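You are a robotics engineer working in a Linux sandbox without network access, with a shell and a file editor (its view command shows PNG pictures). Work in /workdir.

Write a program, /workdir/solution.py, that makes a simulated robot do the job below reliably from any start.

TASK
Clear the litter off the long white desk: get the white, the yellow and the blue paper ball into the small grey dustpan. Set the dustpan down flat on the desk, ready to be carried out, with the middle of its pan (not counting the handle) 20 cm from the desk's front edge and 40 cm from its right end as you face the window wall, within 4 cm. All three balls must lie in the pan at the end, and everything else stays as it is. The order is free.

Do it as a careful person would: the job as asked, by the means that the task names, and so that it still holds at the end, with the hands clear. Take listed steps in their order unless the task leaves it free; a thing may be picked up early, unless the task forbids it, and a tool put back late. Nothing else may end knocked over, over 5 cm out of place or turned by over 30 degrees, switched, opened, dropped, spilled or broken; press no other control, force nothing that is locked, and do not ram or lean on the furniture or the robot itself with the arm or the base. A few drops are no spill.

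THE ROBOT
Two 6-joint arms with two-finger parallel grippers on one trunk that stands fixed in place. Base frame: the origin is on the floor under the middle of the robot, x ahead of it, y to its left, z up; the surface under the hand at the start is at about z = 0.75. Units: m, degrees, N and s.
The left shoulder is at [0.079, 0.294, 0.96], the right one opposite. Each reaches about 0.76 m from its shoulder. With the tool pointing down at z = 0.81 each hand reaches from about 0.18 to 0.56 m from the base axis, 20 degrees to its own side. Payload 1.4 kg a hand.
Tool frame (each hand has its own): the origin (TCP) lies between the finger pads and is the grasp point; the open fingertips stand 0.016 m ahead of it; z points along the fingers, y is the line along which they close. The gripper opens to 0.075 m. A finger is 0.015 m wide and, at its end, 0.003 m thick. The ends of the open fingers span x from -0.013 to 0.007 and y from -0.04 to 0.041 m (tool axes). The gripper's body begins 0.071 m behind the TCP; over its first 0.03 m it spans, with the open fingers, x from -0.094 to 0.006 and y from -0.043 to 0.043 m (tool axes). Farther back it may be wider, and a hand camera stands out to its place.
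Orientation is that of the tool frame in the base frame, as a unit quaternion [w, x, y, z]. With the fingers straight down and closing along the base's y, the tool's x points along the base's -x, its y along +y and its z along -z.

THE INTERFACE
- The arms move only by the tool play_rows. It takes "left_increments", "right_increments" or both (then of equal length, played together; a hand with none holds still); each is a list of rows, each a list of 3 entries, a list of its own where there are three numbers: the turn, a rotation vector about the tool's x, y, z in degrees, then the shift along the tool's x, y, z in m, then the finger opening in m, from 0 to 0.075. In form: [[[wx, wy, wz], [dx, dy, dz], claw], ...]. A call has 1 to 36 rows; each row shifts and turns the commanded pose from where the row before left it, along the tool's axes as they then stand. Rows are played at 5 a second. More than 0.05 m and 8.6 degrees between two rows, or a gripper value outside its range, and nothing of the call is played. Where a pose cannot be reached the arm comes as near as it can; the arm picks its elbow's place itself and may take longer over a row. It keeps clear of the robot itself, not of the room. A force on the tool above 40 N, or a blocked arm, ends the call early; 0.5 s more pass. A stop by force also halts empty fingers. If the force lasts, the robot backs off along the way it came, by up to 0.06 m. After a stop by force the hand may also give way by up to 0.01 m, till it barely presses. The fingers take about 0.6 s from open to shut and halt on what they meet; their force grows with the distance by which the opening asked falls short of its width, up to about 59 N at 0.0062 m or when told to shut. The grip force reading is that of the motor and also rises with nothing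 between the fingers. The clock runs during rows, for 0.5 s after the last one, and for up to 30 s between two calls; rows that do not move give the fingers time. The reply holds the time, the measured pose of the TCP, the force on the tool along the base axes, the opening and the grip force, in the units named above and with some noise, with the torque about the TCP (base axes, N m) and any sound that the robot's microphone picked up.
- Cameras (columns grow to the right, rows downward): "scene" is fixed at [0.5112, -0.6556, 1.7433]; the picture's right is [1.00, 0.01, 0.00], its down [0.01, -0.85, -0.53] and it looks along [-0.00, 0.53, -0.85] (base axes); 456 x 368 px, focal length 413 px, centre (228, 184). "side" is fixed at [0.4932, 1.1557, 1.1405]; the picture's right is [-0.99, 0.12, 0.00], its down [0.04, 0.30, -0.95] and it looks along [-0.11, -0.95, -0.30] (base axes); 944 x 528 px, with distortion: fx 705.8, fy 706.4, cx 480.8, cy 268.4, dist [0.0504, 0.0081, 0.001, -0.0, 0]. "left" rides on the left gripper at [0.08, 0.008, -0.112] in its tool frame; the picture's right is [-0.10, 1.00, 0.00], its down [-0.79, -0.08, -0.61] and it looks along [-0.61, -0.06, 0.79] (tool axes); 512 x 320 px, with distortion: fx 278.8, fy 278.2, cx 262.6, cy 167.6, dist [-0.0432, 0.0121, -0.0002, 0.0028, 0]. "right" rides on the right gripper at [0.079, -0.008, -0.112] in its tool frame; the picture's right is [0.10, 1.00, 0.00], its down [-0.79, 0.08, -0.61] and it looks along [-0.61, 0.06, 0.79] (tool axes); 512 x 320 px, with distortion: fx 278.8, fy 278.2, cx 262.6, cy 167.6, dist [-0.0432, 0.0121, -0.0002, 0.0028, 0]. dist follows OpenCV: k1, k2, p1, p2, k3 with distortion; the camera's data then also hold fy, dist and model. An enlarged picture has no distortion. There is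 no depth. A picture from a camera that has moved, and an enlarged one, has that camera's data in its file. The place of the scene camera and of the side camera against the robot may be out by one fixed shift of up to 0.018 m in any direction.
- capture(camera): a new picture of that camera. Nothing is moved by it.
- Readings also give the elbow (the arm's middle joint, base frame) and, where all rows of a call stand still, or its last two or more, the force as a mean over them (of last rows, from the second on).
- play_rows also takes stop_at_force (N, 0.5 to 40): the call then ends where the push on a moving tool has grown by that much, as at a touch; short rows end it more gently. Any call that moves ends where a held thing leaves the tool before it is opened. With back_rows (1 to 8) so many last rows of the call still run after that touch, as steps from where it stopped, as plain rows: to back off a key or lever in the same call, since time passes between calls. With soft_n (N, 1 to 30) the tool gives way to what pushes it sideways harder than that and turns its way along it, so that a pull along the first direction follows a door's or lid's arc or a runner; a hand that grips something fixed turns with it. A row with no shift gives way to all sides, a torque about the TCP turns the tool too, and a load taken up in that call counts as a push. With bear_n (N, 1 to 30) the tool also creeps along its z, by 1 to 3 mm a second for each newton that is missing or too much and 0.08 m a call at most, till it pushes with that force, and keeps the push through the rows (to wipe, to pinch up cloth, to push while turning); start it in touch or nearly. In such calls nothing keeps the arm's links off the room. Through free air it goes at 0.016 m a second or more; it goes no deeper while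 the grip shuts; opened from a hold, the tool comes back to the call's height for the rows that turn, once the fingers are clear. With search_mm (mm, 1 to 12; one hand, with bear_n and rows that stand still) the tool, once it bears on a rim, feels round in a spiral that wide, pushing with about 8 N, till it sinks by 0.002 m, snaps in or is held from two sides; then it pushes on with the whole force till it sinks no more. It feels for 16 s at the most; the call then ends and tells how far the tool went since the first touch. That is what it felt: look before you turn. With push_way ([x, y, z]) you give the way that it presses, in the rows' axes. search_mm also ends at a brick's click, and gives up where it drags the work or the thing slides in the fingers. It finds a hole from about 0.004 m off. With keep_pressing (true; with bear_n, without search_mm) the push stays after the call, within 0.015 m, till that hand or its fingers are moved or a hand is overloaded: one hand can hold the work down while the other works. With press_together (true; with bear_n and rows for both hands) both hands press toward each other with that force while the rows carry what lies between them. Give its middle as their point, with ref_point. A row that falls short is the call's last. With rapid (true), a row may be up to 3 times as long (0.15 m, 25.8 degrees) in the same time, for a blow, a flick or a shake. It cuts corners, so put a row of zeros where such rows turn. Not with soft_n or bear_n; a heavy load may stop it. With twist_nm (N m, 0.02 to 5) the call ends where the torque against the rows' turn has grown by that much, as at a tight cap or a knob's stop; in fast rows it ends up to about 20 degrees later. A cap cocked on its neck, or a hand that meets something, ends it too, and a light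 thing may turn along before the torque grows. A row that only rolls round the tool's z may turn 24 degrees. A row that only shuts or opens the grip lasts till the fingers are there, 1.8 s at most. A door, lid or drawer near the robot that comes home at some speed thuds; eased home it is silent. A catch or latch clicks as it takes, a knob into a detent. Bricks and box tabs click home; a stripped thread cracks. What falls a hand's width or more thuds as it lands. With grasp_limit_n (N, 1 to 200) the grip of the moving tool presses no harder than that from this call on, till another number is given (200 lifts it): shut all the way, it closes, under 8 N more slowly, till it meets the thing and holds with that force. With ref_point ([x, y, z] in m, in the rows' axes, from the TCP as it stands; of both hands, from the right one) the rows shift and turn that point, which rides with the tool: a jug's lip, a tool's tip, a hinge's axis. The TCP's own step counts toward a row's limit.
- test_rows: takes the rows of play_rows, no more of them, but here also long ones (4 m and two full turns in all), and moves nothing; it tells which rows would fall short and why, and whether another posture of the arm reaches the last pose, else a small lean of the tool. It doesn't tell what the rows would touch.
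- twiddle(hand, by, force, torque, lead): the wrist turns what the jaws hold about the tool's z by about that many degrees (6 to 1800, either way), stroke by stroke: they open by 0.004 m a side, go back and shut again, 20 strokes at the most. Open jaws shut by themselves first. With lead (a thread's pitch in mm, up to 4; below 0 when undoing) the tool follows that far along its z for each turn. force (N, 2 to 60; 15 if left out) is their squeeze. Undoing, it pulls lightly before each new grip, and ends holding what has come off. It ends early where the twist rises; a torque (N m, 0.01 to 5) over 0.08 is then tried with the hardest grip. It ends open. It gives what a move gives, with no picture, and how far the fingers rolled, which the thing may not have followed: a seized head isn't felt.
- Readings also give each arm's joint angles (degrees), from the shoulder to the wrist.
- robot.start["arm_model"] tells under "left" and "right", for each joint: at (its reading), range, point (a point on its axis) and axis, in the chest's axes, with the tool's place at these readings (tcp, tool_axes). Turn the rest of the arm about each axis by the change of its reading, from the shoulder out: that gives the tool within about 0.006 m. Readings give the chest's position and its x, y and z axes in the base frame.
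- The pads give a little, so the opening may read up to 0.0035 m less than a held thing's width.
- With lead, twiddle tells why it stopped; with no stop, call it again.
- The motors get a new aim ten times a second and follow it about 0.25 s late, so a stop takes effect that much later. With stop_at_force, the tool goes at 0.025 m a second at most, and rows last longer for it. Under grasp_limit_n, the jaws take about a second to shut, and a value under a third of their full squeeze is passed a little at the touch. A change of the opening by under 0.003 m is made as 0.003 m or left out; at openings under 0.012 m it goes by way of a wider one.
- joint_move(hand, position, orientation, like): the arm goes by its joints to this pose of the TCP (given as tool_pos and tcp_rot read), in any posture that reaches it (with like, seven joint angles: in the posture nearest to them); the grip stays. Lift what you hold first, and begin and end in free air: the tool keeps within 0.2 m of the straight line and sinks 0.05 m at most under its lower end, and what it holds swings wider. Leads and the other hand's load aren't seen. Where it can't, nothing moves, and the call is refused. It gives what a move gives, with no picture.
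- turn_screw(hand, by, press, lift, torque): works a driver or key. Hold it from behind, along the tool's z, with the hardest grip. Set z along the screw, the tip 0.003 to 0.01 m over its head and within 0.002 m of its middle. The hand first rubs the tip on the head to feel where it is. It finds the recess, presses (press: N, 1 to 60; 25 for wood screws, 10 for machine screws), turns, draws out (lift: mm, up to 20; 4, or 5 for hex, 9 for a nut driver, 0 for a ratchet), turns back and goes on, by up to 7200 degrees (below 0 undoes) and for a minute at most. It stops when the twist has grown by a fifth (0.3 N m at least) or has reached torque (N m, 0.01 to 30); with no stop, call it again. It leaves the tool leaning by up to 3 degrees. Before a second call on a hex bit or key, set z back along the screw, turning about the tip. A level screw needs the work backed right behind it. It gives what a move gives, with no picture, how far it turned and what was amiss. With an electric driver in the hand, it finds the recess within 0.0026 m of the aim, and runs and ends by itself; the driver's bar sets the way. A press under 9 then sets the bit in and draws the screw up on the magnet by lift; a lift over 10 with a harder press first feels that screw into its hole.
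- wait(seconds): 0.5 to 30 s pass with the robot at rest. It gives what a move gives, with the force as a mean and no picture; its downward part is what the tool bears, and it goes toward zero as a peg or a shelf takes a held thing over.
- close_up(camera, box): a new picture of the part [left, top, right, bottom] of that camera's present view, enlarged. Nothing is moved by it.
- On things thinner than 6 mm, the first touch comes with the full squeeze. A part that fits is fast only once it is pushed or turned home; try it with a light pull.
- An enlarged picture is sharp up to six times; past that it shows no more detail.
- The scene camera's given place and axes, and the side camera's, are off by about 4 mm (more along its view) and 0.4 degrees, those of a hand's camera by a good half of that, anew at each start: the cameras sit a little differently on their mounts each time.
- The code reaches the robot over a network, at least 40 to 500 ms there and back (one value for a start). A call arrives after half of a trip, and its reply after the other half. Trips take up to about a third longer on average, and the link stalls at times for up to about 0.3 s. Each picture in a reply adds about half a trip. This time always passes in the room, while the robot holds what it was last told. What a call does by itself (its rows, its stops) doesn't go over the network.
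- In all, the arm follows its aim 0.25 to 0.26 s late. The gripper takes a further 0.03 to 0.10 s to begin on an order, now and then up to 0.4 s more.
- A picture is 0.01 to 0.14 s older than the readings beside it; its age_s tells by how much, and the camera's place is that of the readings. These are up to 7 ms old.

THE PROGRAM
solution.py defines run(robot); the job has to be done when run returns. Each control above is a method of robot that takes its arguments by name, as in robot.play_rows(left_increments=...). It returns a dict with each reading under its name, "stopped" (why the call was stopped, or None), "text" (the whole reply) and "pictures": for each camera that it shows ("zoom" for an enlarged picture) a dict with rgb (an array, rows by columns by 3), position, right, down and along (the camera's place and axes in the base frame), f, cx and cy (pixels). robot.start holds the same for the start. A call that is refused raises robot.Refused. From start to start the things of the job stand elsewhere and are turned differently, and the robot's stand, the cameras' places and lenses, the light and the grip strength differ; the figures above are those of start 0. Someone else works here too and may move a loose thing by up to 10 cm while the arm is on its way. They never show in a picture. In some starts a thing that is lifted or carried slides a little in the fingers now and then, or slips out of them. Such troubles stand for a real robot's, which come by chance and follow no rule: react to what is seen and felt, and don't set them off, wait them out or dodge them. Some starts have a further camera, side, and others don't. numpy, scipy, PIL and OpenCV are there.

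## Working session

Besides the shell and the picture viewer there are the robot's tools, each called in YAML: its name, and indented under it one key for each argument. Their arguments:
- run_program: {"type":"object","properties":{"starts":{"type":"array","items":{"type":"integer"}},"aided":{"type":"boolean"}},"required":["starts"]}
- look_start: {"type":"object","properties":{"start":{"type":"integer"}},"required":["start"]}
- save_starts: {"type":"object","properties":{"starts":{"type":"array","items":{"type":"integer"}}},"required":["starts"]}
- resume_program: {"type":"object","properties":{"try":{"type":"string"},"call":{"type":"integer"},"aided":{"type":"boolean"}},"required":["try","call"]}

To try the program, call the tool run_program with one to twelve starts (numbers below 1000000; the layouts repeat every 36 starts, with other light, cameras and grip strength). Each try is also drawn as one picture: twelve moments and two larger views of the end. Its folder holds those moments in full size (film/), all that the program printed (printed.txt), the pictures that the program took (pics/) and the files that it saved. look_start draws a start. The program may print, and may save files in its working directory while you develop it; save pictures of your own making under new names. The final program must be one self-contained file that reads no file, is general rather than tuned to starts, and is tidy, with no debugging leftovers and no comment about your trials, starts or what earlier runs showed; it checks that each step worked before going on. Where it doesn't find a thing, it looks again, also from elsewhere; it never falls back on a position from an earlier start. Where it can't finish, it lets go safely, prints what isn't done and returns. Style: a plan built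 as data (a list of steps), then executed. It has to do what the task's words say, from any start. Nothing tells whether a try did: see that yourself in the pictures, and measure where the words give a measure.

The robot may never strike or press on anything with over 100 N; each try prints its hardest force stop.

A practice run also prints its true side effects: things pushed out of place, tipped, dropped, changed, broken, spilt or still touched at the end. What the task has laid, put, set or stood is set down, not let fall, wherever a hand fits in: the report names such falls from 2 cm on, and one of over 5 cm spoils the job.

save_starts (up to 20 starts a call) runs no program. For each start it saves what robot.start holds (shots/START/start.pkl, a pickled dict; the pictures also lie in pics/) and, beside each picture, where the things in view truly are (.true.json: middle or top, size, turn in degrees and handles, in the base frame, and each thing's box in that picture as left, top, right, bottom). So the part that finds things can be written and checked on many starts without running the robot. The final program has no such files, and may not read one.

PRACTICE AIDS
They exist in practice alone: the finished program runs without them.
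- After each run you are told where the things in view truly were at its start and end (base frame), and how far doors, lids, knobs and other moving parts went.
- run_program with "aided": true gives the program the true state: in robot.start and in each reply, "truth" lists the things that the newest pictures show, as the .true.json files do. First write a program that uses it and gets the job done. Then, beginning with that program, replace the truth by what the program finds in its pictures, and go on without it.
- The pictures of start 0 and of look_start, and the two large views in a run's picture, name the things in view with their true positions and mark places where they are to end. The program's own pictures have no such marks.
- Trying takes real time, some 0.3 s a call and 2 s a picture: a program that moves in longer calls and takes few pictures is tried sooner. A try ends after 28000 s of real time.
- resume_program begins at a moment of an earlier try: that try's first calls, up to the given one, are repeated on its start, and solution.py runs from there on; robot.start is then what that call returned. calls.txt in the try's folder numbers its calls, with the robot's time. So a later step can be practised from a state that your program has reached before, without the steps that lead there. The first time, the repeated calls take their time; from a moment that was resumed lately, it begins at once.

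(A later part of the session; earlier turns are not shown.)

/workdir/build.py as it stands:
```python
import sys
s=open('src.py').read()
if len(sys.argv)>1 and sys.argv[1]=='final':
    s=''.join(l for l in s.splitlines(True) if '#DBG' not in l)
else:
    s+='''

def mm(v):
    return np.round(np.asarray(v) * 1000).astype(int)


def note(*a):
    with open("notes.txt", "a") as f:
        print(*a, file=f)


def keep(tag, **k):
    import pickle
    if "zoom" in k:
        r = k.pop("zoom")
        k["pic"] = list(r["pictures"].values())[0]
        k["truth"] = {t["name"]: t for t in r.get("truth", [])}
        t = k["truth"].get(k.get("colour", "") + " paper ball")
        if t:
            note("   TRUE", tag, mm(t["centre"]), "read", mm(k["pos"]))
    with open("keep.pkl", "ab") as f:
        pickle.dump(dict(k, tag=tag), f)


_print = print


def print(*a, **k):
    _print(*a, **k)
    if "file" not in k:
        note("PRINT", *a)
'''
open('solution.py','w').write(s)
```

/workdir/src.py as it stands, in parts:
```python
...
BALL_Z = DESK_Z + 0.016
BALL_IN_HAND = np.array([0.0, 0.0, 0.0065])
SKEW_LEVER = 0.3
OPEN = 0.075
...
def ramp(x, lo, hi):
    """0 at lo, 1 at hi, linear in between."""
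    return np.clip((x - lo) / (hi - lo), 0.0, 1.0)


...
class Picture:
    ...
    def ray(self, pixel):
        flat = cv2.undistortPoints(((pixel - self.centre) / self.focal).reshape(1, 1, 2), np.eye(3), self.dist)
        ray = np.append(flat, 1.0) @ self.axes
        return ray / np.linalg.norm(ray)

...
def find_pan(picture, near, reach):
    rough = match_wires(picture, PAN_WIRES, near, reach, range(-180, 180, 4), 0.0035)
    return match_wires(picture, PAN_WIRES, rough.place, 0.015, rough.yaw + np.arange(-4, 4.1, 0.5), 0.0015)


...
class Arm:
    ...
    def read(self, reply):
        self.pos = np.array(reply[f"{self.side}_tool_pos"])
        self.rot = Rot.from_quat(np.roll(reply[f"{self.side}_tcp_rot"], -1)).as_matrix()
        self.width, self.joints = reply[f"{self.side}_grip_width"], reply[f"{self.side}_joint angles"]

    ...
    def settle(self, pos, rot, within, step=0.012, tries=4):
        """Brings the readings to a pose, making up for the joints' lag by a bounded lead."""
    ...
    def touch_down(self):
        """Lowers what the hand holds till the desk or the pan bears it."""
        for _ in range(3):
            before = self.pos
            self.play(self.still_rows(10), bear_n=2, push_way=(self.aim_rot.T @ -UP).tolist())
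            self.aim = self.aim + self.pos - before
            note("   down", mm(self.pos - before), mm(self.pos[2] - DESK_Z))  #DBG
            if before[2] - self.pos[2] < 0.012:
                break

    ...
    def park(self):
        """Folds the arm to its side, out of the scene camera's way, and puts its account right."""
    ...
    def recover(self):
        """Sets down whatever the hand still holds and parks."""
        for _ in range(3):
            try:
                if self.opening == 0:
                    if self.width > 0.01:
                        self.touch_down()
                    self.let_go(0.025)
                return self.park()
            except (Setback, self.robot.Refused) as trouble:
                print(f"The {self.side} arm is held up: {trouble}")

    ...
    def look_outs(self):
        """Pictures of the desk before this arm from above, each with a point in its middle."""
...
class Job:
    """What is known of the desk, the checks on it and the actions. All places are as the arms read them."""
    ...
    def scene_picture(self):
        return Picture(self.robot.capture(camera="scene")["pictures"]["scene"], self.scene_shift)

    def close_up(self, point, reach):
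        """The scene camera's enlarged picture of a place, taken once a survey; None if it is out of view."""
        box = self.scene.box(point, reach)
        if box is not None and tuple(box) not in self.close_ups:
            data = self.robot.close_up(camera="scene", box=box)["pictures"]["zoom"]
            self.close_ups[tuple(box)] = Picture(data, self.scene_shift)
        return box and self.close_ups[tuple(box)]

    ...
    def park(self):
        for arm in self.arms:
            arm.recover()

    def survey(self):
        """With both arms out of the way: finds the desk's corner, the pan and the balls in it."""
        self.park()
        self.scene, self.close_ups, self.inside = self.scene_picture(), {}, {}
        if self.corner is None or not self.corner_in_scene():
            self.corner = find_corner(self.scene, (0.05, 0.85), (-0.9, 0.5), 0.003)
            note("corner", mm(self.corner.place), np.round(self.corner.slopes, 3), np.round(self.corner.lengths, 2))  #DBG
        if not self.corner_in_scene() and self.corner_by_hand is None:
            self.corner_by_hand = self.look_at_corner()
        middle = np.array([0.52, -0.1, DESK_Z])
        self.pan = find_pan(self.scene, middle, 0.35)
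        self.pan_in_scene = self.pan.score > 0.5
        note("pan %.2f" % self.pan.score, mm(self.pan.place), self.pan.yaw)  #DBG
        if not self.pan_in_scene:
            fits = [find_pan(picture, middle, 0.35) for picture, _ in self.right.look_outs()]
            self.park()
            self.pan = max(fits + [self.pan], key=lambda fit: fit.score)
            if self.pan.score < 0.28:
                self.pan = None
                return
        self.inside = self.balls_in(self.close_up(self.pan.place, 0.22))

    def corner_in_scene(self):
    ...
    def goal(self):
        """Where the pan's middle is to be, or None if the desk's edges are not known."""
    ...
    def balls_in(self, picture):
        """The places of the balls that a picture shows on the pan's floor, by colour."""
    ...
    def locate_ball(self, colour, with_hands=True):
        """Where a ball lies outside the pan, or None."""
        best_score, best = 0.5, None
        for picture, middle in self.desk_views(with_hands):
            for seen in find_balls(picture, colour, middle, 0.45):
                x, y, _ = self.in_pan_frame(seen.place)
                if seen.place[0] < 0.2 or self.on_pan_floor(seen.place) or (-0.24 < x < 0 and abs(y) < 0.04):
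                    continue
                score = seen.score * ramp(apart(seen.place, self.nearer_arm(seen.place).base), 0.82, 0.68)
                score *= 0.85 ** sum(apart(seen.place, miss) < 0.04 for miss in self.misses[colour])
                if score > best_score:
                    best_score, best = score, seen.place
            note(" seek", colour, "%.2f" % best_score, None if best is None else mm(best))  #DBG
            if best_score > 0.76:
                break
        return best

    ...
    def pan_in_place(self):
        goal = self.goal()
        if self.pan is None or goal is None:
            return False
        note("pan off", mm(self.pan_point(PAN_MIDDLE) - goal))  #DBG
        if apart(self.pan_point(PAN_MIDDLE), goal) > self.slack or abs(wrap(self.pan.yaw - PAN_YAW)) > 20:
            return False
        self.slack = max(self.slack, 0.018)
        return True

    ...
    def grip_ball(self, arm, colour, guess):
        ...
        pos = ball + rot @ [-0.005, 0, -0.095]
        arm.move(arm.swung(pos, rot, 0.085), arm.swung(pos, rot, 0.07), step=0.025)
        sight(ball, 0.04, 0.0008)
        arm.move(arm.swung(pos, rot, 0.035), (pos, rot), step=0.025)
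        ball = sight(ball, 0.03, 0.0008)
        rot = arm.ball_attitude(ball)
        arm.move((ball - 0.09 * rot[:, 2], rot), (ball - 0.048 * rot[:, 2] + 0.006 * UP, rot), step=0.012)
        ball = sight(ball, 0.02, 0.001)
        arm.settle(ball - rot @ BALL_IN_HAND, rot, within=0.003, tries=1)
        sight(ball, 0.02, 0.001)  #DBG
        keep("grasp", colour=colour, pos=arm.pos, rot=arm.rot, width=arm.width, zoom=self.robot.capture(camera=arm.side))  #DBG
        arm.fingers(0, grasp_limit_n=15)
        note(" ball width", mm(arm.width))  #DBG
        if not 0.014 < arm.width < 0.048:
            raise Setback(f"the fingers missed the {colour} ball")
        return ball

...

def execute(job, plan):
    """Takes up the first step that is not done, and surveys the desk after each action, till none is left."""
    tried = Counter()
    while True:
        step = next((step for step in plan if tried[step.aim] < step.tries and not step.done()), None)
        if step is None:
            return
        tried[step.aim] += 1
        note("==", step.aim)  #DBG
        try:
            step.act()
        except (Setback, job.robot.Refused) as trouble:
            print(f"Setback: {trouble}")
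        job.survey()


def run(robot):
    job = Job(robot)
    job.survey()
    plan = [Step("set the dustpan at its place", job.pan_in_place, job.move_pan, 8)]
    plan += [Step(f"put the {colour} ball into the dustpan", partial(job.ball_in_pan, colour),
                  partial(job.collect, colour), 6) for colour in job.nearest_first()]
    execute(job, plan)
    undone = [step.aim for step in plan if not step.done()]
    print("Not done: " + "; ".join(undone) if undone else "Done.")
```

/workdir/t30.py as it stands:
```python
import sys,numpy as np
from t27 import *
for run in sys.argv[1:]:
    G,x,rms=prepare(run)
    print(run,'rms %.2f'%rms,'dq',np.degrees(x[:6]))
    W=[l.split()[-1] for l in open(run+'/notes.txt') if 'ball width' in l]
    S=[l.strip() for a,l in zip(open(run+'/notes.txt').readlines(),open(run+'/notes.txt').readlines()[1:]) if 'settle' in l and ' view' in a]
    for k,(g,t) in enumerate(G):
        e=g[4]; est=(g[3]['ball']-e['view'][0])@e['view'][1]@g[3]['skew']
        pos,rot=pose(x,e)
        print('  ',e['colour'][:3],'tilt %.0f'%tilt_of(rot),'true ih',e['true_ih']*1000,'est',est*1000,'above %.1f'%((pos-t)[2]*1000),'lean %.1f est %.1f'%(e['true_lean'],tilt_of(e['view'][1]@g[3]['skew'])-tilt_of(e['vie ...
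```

```bash
cd /workdir && cp src.py src_v2.py && python - <<'EOF'
s=open('src.py').read()
def rep(a,b):
    global s
    assert s.count(a)==1,(a,s.count(a))
    s=s.replace(a,b)
rep("BALL_IN_HAND = np.array([0.0, 0.0, 0.0065])\n","PAD_MIDDLE = -0.003\nGRIP_ABOVE = 0.0055\n")
rep("        arm.settle(ball - rot @ BALL_IN_HAND, rot, within=0.003, tries=1)\n",
"        ahead = (GRIP_ABOVE + PAD_MIDDLE * rot[2, 0]) / -rot[2, 2]\n        arm.settle(ball - rot @ [PAD_MIDDLE, 0, ahead], rot, within=0.003, tries=1)\n")
rep("if before[2] - self.pos[2] < 0.012:","if before[2] - self.pos[2] < 0.026:")
rep("""                score *= 0.85 ** sum(""","""                score *= 0.7 + 0.3 * ramp(-seen.ray[2], 0.45, 0.65)
                score *= 0.85 ** sum(""")
rep("""        self.park()
        self.scene, self.close_ups, self.inside = self.scene_picture(), {}, {}
""","""        self.pan, self.close_ups, self.inside = None, {}, {}
        self.park()
        self.scene = self.scene_picture()
""")
rep("""        self.pan = find_pan(self.scene, middle, 0.35)
        self.pan_in_scene = self.pan.score > 0.5
        note("pan %.2f" % self.pan.score, mm(self.pan.place), self.pan.yaw)  #DBG
        if not self.pan_in_scene:
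            fits = [find_pan(picture, middle, 0.35) for picture, _ in self.right.look_outs()]
            self.park()
            self.pan = max(fits + [self.pan], key=lambda fit: fit.score)
            if self.pan.score < 0.28:
                self.pan = None
                return
        self.inside = self.balls_in(self.close_up(self.pan.place, 0.22))
""","""        fits = [find_pan(self.scene, middle, 0.35)]
        self.pan_in_scene = fits[0].score > 0.5
        note("pan %.2f" % fits[0].score, mm(fits[0].place), fits[0].yaw)  #DBG
        if not self.pan_in_scene:
            fits += [find_pan(picture, middle, 0.35) for picture, _ in self.right.look_outs()]
            self.park()
        pan = max(fits, key=lambda fit: fit.score)
        if pan.score > 0.28:
            self.pan = pan
            self.inside = self.balls_in(self.close_up(pan.place, 0.22))
""")
rep("""def execute(job, plan):
""","""def attempt(job, action):
    try:
        action()
    except (Setback, job.robot.Refused) as trouble:
        print(f"Setback: {trouble}")


def execute(job, plan):
""")
rep("""        try:
            step.act()
        except (Setback, job.robot.Refused) as trouble:
            print(f"Setback: {trouble}")
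        job.survey()
""","""        attempt(job, step.act)
        attempt(job, job.survey)
""")
rep("""    job = Job(robot)
    job.survey()
""","""    job = Job(robot)
    attempt(job, job.survey)
""")
rep("""    execute(job, plan)
    undone""","""    execute(job, plan)
    job.park()
    undone""")
rep("""        goal = self.goal()
        if self.pan is None or goal is None:
            return False
""","""        goal = self.goal() if self.pan else None
        if goal is None:
            return False
""")
open('src.py','w').write(s)
EOF
python build.py && python -c "import solution"
```

```text
(no output)
```

run_program:
  starts: [64,68,70,41,42,37]
  aided: true

```text
start 64: the program ran to its end; ended at 163 s after 108 calls; force stops 0; side effects: none; picture: runs/018_start64/film.png
truly, at the start (base frame, m): white paper ball middle [0.532, 0.23, 0.766], turned 133.0 degrees; dustpan top [0.487, -0.176, 0.755], turned -13.0 degrees; yellow paper ball middle [0.586, 0.089, 0.766], turned -79.0 degrees; blue paper ball middle [0.7, 0.119, 0.766], turned 113.0 degrees; small dustpan middle [0.451, -0.167, 0.782], turned -13.0 degrees; long desk top top [0.57, 0.03, 0.75], turned -90.0 degrees; yellow dust cloth middle [0.565, 0.415, 0.751], its own corners [[0.461, 0.504, 0.751], [0.474, 0.317, 0.751], [0.66, 0.335, 0.758], [0.649, 0.519, 0.751]], 96% lying open; spray cleaner trigger middle [0.696, 0.377, 0.975], turned to -0.0 degrees (shut 0.0, open 20.0)
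truly, at the end (base frame, m): white paper ball middle [0.45, -0.151, 0.77], turned 90.0 degrees; dustpan top [0.394, -0.162, 0.755], turned 92.0 degrees; yellow paper ball middle [0.388, -0.159, 0.77], turned -77.0 degrees; blue paper ball middle [0.33, -0.119, 0.769], turned 114.0 degrees; small dustpan middle [0.396, -0.199, 0.782], turned 92.0 degrees; long desk top top [0.57, 0.03, 0.75], turned -90.0 degrees; yellow dust cloth middle [0.565, 0.415, 0.751], its own corners [[0.461, 0.504, 0.751], [0.474, 0.317, 0.751], [0.66, 0.335, 0.758], [0.649, 0.519, 0.751]], 96% lying open
truly, parts that move: spray cleaner trigger turns from 0 (shut) to 20 (open) degrees: -0 at the start, -0 to -0 on the way, -0 at the end; desk fan speed dial turns from 0 (shut) to 120 (open) degrees: 0 at the start, 0 to 0 on the way, 0 at the end; desk fan vanes turns from 0 (shut) to 180 (open) degrees: 0 at the start, 0 to 0 on the way, 0 at the end; desk lamp switch slides from 0 (shut) to 2 (open) mm: -0 at the start, -0 to -0 on the way, -0 at the end
Done.

start 68: the program ran to its end; ended at 172 s after 110 calls; force stops 0; side effects: none; picture: runs/018_start68/film.png
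truly, at the start (base frame, m): white paper ball middle [0.587, 0.207, 0.766], turned 41.0 degrees; dustpan top [0.66, -0.142, 0.755], turned 90.0 degrees; yellow paper ball middle [0.656, 0.034, 0.766], turned 12.0 degrees; blue paper ball middle [0.721, 0.141, 0.766], turned -40.0 degrees; small dustpan middle [0.66, -0.18, 0.782], turned 90.0 degrees; long desk top top [0.62, 0.03, 0.75], turned -90.0 degrees; yellow dust cloth middle [0.615, 0.415, 0.751], its own corners [[0.511, 0.504, 0.751], [0.524, 0.317, 0.751], [0.71, 0.335, 0.758], [0.699, 0.519, 0.751]], 96% lying open
truly, at the end (base frame, m): white paper ball middle [0.488, -0.138, 0.771], turned -75.0 degrees; dustpan top [0.445, -0.163, 0.755], turned 89.0 degrees; yellow paper ball middle [0.387, -0.146, 0.77], turned -42.0 degrees; blue paper ball middle [0.435, -0.173, 0.769], turned -75.0 degrees; small dustpan middle [0.445, -0.2, 0.782], turned 89.0 degrees; long desk top top [0.62, 0.03, 0.75], turned -90.0 degrees
truly, parts that move: desk fan speed dial turns from 0 (shut) to 120 (open) degrees: 0 at the start, 0 to 0 on the way, 0 at the end; desk fan vanes turns from 0 (shut) to 180 (open) degrees: 0 at the start, 0 to 0 on the way, 0 at the end; desk lamp switch slides from 0 (shut) to 2 (open) mm: -0 at the start, -0 to -0 on the way, -0 at the end; spray cleaner trigger turns from 0 (shut) to 20 (open) degrees: -0 at the start, -0 to -0 on the way, -0 at the end
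Done.

start 70: the program ran to its end; ended at 197 s after 110 calls; force stops 0; side effects: none; picture: runs/018_start70/film.png
truly, at the start (base frame, m): white paper ball middle [0.529, 0.158, 0.766], turned 57.0 degrees; dustpan top [0.565, -0.087, 0.755], turned 1.0 degrees; yellow paper ball middle [0.664, 0.09, 0.766], turned -80.0 degrees; blue paper ball middle [0.659, 0.167, 0.766], turned 101.0 degrees; small dustpan middle [0.527, -0.087, 0.782], turned 1.0 degrees; long desk top top [0.57, 0.03, 0.75], turned -90.0 degrees; yellow dust cloth middle [0.565, 0.415, 0.751], its own corners [[0.461, 0.504, 0.751], [0.474, 0.317, 0.751], [0.66, 0.335, 0.758], [0.649, 0.519, 0.751]], 96% lying open; spray cleaner trigger middle [0.696, 0.377, 0.975], turned to -0.0 degrees (shut 0.0, open 20.0)
truly, at the end (base frame, m): white paper ball middle [0.467, -0.159, 0.77], turned 27.0 degrees; dustpan top [0.407, -0.153, 0.755], turned 88.0 degrees; yellow paper ball middle [0.339, -0.133, 0.77], turned -100.0 degrees; blue paper ball middle [0.399, -0.162, 0.769], turned 58.0 degrees; small dustpan middle [0.406, -0.191, 0.782], turned 88.0 degrees; long desk top top [0.57, 0.03, 0.75], turned -90.0 degrees; yellow dust cloth middle [0.565, 0.415, 0.751], its own corners [[0.461, 0.504, 0.751], [0.474, 0.317, 0.751], [0.66, 0.335, 0.758], [0.649, 0.519, 0.751]], 96% lying open
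truly, parts that move: spray cleaner trigger turns from 0 (shut) to 20 (open) degrees: -0 at the start, -0 to -0 on the way, -0 at the end; desk lamp switch slides from 0 (shut) to 2 (open) mm: -0 at the start, -0 to -0 on the way, -0 at the end; desk fan speed dial turns from 0 (shut) to 120 (open) degrees: 0 at the start, 0 to 0 on the way, 0 at the end; desk fan vanes turns from 0 (shut) to 180 (open) degrees: 0 at the start, 0 to 0 on the way, 0 at the end; blue chest top drawer slides from 0 (shut) to 280 (open) mm: 0 at the start, 0 to 0 on the way, 0 at the end
Done.

start 41: the program ran to its end; ended at 166 s after 106 calls; force stops 0; side effects: none; picture: runs/018_start41/film.png
truly, at the start (base frame, m): white paper ball middle [0.432, 0.196, 0.766], turned -44.0 degrees; dustpan top [0.559, -0.146, 0.755], turned 84.0 degrees; yellow paper ball middle [0.545, 0.148, 0.766], turned -14.0 degrees; blue paper ball middle [0.522, 0.276, 0.766], turned -132.0 degrees; small dustpan middle [0.555, -0.184, 0.782], turned 84.0 degrees; long desk top top [0.57, 0.03, 0.75], turned -90.0 degrees; yellow dust cloth middle [0.565, 0.415, 0.751], its own corners [[0.461, 0.504, 0.751], [0.474, 0.317, 0.751], [0.66, 0.335, 0.758], [0.649, 0.519, 0.751]], 96% lying open; sponge middle [0.66, 0.26, 0.766]; spray cleaner trigger middle [0.696, 0.377, 0.975], turned to -0.0 degrees (shut 0.0, open 20.0); spray cleaner middle [0.73, 0.365, 0.885], turned -20.0 degrees
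truly, at the end (base frame, m): white paper ball middle [0.452, -0.152, 0.77], turned -72.0 degrees; dustpan top [0.397, -0.152, 0.755], turned 91.0 degrees; yellow paper ball middle [0.339, -0.138, 0.77], turned -51.0 degrees; blue paper ball middle [0.384, -0.164, 0.769], turned 176.0 degrees; small dustpan middle [0.397, -0.19, 0.782], turned 91.0 degrees; long desk top top [0.57, 0.03, 0.75], turned -90.0 degrees; yellow dust cloth middle [0.565, 0.415, 0.751], its own corners [[0.461, 0.504, 0.751], [0.474, 0.317, 0.751], [0.66, 0.335, 0.758], [0.649, 0.519, 0.751]], 96% lying open
truly, parts that move: spray cleaner trigger turns from 0 (shut) to 20 (open) degrees: -0 at the start, -0 to -0 on the way, -0 at the end; desk fan speed dial turns from 0 (shut) to 120 (open) degrees: 0 at the start, 0 to 0 on the way, 0 at the end; desk fan vanes turns from 0 (shut) to 180 (open) degrees: 0 at the start, 0 to 0 on the way, 0 at the end; desk lamp switch slides from 0 (shut) to 2 (open) mm: -0 at the start, -0 to -0 on the way, -0 at the end
Done.

start 42: the program ran to its end; ended at 171 s after 105 calls; force stops 0; side effects: none; picture: runs/018_start42/film.png
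truly, at the start (base frame, m): white paper ball middle [0.549, 0.049, 0.766], turned 116.0 degrees; dustpan top [0.552, -0.181, 0.755], turned 94.0 degrees; yellow paper ball middle [0.667, 0.023, 0.766], turned -116.0 degrees; blue paper ball middle [0.69, 0.101, 0.766], turned -65.0 degrees; small dustpan middle [0.555, -0.219, 0.782], turned 94.0 degrees; long desk top top [0.57, -0.02, 0.75], turned -90.0 degrees; yellow dust cloth middle [0.565, 0.365, 0.751], its own corners [[0.461, 0.454, 0.751], [0.474, 0.267, 0.751], [0.66, 0.285, 0.758], [0.649, 0.469, 0.751]], 96% lying open; spray cleaner trigger middle [0.696, 0.327, 0.975], turned to -0.0 degrees (shut 0.0, open 20.0)
truly, at the end (base frame, m): white paper ball middle [0.45, -0.203, 0.77], turned 95.0 degrees; dustpan top [0.389, -0.211, 0.755], turned 91.0 degrees; yellow paper ball middle [0.336, -0.185, 0.77], turned -164.0 degrees; blue paper ball middle [0.395, -0.217, 0.77], turned -92.0 degrees; small dustpan middle [0.39, -0.249, 0.782], turned 91.0 degrees; long desk top top [0.57, -0.02, 0.75], turned -90.0 degrees; yellow dust cloth middle [0.565, 0.365, 0.751], its own corners [[0.461, 0.454, 0.751], [0.474, 0.267, 0.751], [0.66, 0.285, 0.758], [0.649, 0.469, 0.751]], 96% lying open
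truly, parts that move: spray cleaner trigger turns from 0 (shut) to 20 (open) degrees: -0 at the start, -0 to -0 on the way, -0 at the end; desk fan speed dial turns from 0 (shut) to 120 (open) degrees: 0 at the start, 0 to 0 on the way, 0 at the end; desk fan vanes turns from 0 (shut) to 180 (open) degrees: 0 at the start, 0 to 0 on the way, 0 at the end; desk lamp switch slides from 0 (shut) to 2 (open) mm: -0 at the start, -0 to -0 on the way, -0 at the end
Done.

start 37: the program ran to its end; ended at 167 s after 107 calls; force stops 0; side effects: none; picture: runs/018_start37/film.png
truly, at the start (base frame, m): white paper ball middle [0.474, 0.075, 0.766], turned -155.0 degrees; dustpan top [0.514, -0.251, 0.755], turned 106.0 degrees; yellow paper ball middle [0.658, 0.007, 0.766], turned 88.0 degrees; blue paper ball middle [0.526, 0.177, 0.766], turned -44.0 degrees; small dustpan middle [0.524, -0.288, 0.782], turned 106.0 degrees; long desk top top [0.57, -0.07, 0.75], turned -90.0 degrees; yellow dust cloth middle [0.565, 0.315, 0.751], its own corners [[0.461, 0.404, 0.751], [0.474, 0.217, 0.751], [0.66, 0.235, 0.758], [0.649, 0.419, 0.751]], 96% lying open; spray cleaner trigger middle [0.696, 0.277, 0.975], turned to -0.0 degrees (shut 0.0, open 20.0)
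truly, at the end (base frame, m): white paper ball middle [0.457, -0.247, 0.77], turned 171.0 degrees; dustpan top [0.399, -0.254, 0.755], turned 92.0 degrees; yellow paper ball middle [0.349, -0.226, 0.771], turned 87.0 degrees; blue paper ball middle [0.405, -0.265, 0.769], turned -87.0 degrees; small dustpan middle [0.4, -0.292, 0.782], turned 92.0 degrees; long desk top top [0.57, -0.07, 0.75], turned -90.0 degrees; yellow dust cloth middle [0.565, 0.315, 0.751], its own corners [[0.461, 0.404, 0.751], [0.474, 0.217, 0.751], [0.66, 0.235, 0.758], [0.649, 0.419, 0.751]], 96% lying open
truly, parts that move: spray cleaner trigger turns from 0 (shut) to 20 (open) degrees: -0 at the start, -0 to -0 on the way, -0 at the end; desk fan speed dial turns from 0 (shut) to 120 (open) degrees: 0 at the start, 0 to 0 on the way, 0 at the end; desk fan vanes turns from 0 (shut) to 180 (open) degrees: 0 at the start, 0 to 0 on the way, 0 at the end; desk lamp switch slides from 0 (shut) to 2 (open) mm: -0 at the start, -0 to -0 on the way, -0 at the end
Done.
```

```bash
cd /workdir && cp solution.py lib.py && python t30.py runs/018_* 2>&1 | cut -c1-200; grep -h "down\|TRUE release" runs/018_*/notes.txt | head -70
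```

```text
runs/018_start37 rms 0.55 dq [-0.4 -1.1  0.8  2.  -0.1  1.1]
   whi tilt 12 true ih [-5.   0.4 12.3] est [-2.6  0.5  9. ] above 11.0 lean -1.7 est -2.9  
   blu tilt 13 true ih [-4.7 -0.5 14.5] est [-1.8  0.9  7. ] above 13.1 lean -1.7 est -2.4  
runs/018_start41 rms 0.70 dq [ 0.2  1.8  0.1 -1.7  1.5 -2.2]
   whi tilt 14 true ih [-3.1  0.3  7.4] est [-1.  -0.8  7. ] above 6.4 lean -0.1 est 0.9 settle [2 0 1] [-1  2 -5] [ 35. 110.  21.] 32
   blu tilt 14 true ih [-3.3 -0.6  8.6] est [-2.2  0.1  6.5] above 7.5 lean -0.1 est 1.2 settle [1 0 0] [ 0  1 -6] [49. 84. 33.] 27
   yel tilt 14 true ih [-1.6 -1.7 12.8] est [ 1.  -0.6  9.2] above 12.0 lean -0.0 est 1.2 settle [ 3 -1  4] [ 0  1 -4] [58. 64. 43.] 27
runs/018_start42 rms 1.32 dq [ 0.6  0.8  0.5  4.9  1.5 -1.6]
   whi tilt 24 true ih [ 1.2 -0.6  7.9] est [-0.1  0.2  9.5] above 7.8 lean -6.1 est -4.1 settle [ 2 -2  3] [ 2 -1 -3] [55. 72. 23.] 36
   blu tilt 49 true ih [-3.2 -2.8 13. ] est [-1.3 -0.5 14.3] above 6.2 lean -6.2 est -5.0 settle [ 1 -1  3] [ 1  0 -4] [62. 71. -8.] 27
   yel tilt 50 true ih [ 1.2 -1.5 12.9] est [-1.2 -1.1 13.5] above 9.3 lean -6.2 est -4.8 settle [2 0 2] [ 1  1 -5] [63. 67. -6.] 29
runs/018_start64 rms 1.15 dq [-1.  -0.2  1.2  3.3 -3.6  3.1]
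   whi tilt 11 true ih [ 0.1 -0.   9.2] est [1.9 0.7 9.4] above 9.1 lean -3.8 est -3.9 settle [ 5 -1  4] [ 1 -2 -3] [52. 75. 38.] 32
   yel tilt 29 true ih [ 1.2 -4.8  7.4] est [-1.9 -0.3  9.6] above 6.6 lean -4.2 est -3.8 settle [1 0 2] [ 3  0 -1] [56. 71. 19.] 26
   blu tilt 50 true ih [ 1.8 -1.2 10.6] est [ 0.   0.2 12.5] above 8.1 lean -4.3 est -3.5 settle [ 3 -1  2] [ 1  1 -5] [65. 64. -3.] 26
runs/018_start68 rms 1.34 dq [ 1.6  0.2  1.1 -5.7  1.3  5. ]
   whi tilt 24 true ih [0.5 0.6 3.8] est [-0.5  0.4  9.8] above 3.7 lean 4.4 est 4.1 settle [ 1 -1  3] [ 4  2 -5] [63. 58. 39.] 19
   yel tilt 51 true ih [ 0.1  0.9 11.7] est [-0.8  0.2 12.2] above 7.5 lean 4.4 est 4.8 settle [ 0 -1  2] [ 0  2 -5] [72. 52. 10.] 29
   blu tilt 56 true ih [ 7.2 -0.4 13.9] est [ 6.   1.2 13.6] above 13.7 lean 4.4 est 4.8 settle [ 3 -2  7] [ 0  3 -6] [77. 42.  9.] 26
runs/018_start70 rms 0.62 dq [ 0.7  2.  -2.2  0.3  1.2 -0.4]
   whi tilt 15 true ih [-3.4 -0.8 12.1] est [-0.3 -0.1  7.1] above 10.9 lean -0.1 est 0.3 settle [ 2 -1  1] [ 0  0 -7] [55. 72. 39.] 33
   blu tilt 40 true ih [-0.5 -1.  13.8] est [ 0.2 -0.3 12.6] above 10.2 lean -0.1 est 1.9 settle [0 0 4] [-1  1 -4] [62. 65. 12.] 28
   yel tilt 46 true ih [-4.4 -1.7 17. ] est [-2.  -0.1 11.5] above 8.5 lean -0.1 est 1.4 settle [0 0 1] [ 0  1 -4] [64. 66.  4.] 30
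   down [ 7  0 -7] 39
   down [ 4 -6 -3] 43
   TRUE release [ 454 -243  774] read [ 449 -252  794]
   down [  3  -5 -10] 40
   TRUE release [ 397 -256  773] read [ 387 -263  790]
   down [  3   1 -12] 45
   TRUE release [ 347 -222  782] read [ 337 -222  795]
   down [ 3  3 -8] 38
   down [  2  -3 -26] 21
   down [ 4 -4 -1] 20
   TRUE release [ 451 -144  772] read [ 447 -138  770]
   down [  1  -2 -26] 24
   down [ 2 -3 -3] 21
   TRUE release [ 385 -163  770] read [ 383 -155  771]
   down [  1  -2 -26] 31
   TRUE release [ 337 -138  775] read [ 333 -128  782]
   down [ 1  3 -6] 44
   down [  4  -7 -15] 47
   TRUE release [ 449 -204  770] read [ 438 -218  797]
   down [  3  -6 -17] 48
   TRUE release [ 396 -219  770] read [ 377 -226  798]
   down [  1  -2 -20] 53
   TRUE release [ 341 -194  773] read [ 322 -207  803]
   down [ 4  3 -7] 39
   down [  5  -7 -10] 45
   TRUE release [ 449 -150  774] read [ 441 -166  795]
   down [  5  -9 -14] 42
   TRUE release [ 388 -159  770] read [ 388 -188  792]
   down [  1  -4 -18] 47
   TRUE release [ 337 -144  773] read [ 327 -162  797]
   down [  1   2 -11] 38
   down [  3  -4 -21] 18
   TRUE release [ 473 -142  772] read [ 498 -151  768]
   down [  3  -5 -11] 24
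   TRUE release [ 388 -149  772] read [ 399 -141  774]
   down [  3  -5 -12] 17
   TRUE release [ 439 -176  770] read [ 443 -160  767]
   down [ 1  2 -8] 37
   down [  1  -2 -28] 25
   down [ 4 -4 -2] 23
   TRUE release [ 465 -156  774] read [ 461 -152  773]
   down [  2  -3 -20] 30
   TRUE release [ 401 -164  771] read [ 398 -160  780]
   down [  0   0 -12] 40
   TRUE release [ 348 -144  774] read [ 345 -130  790]
```

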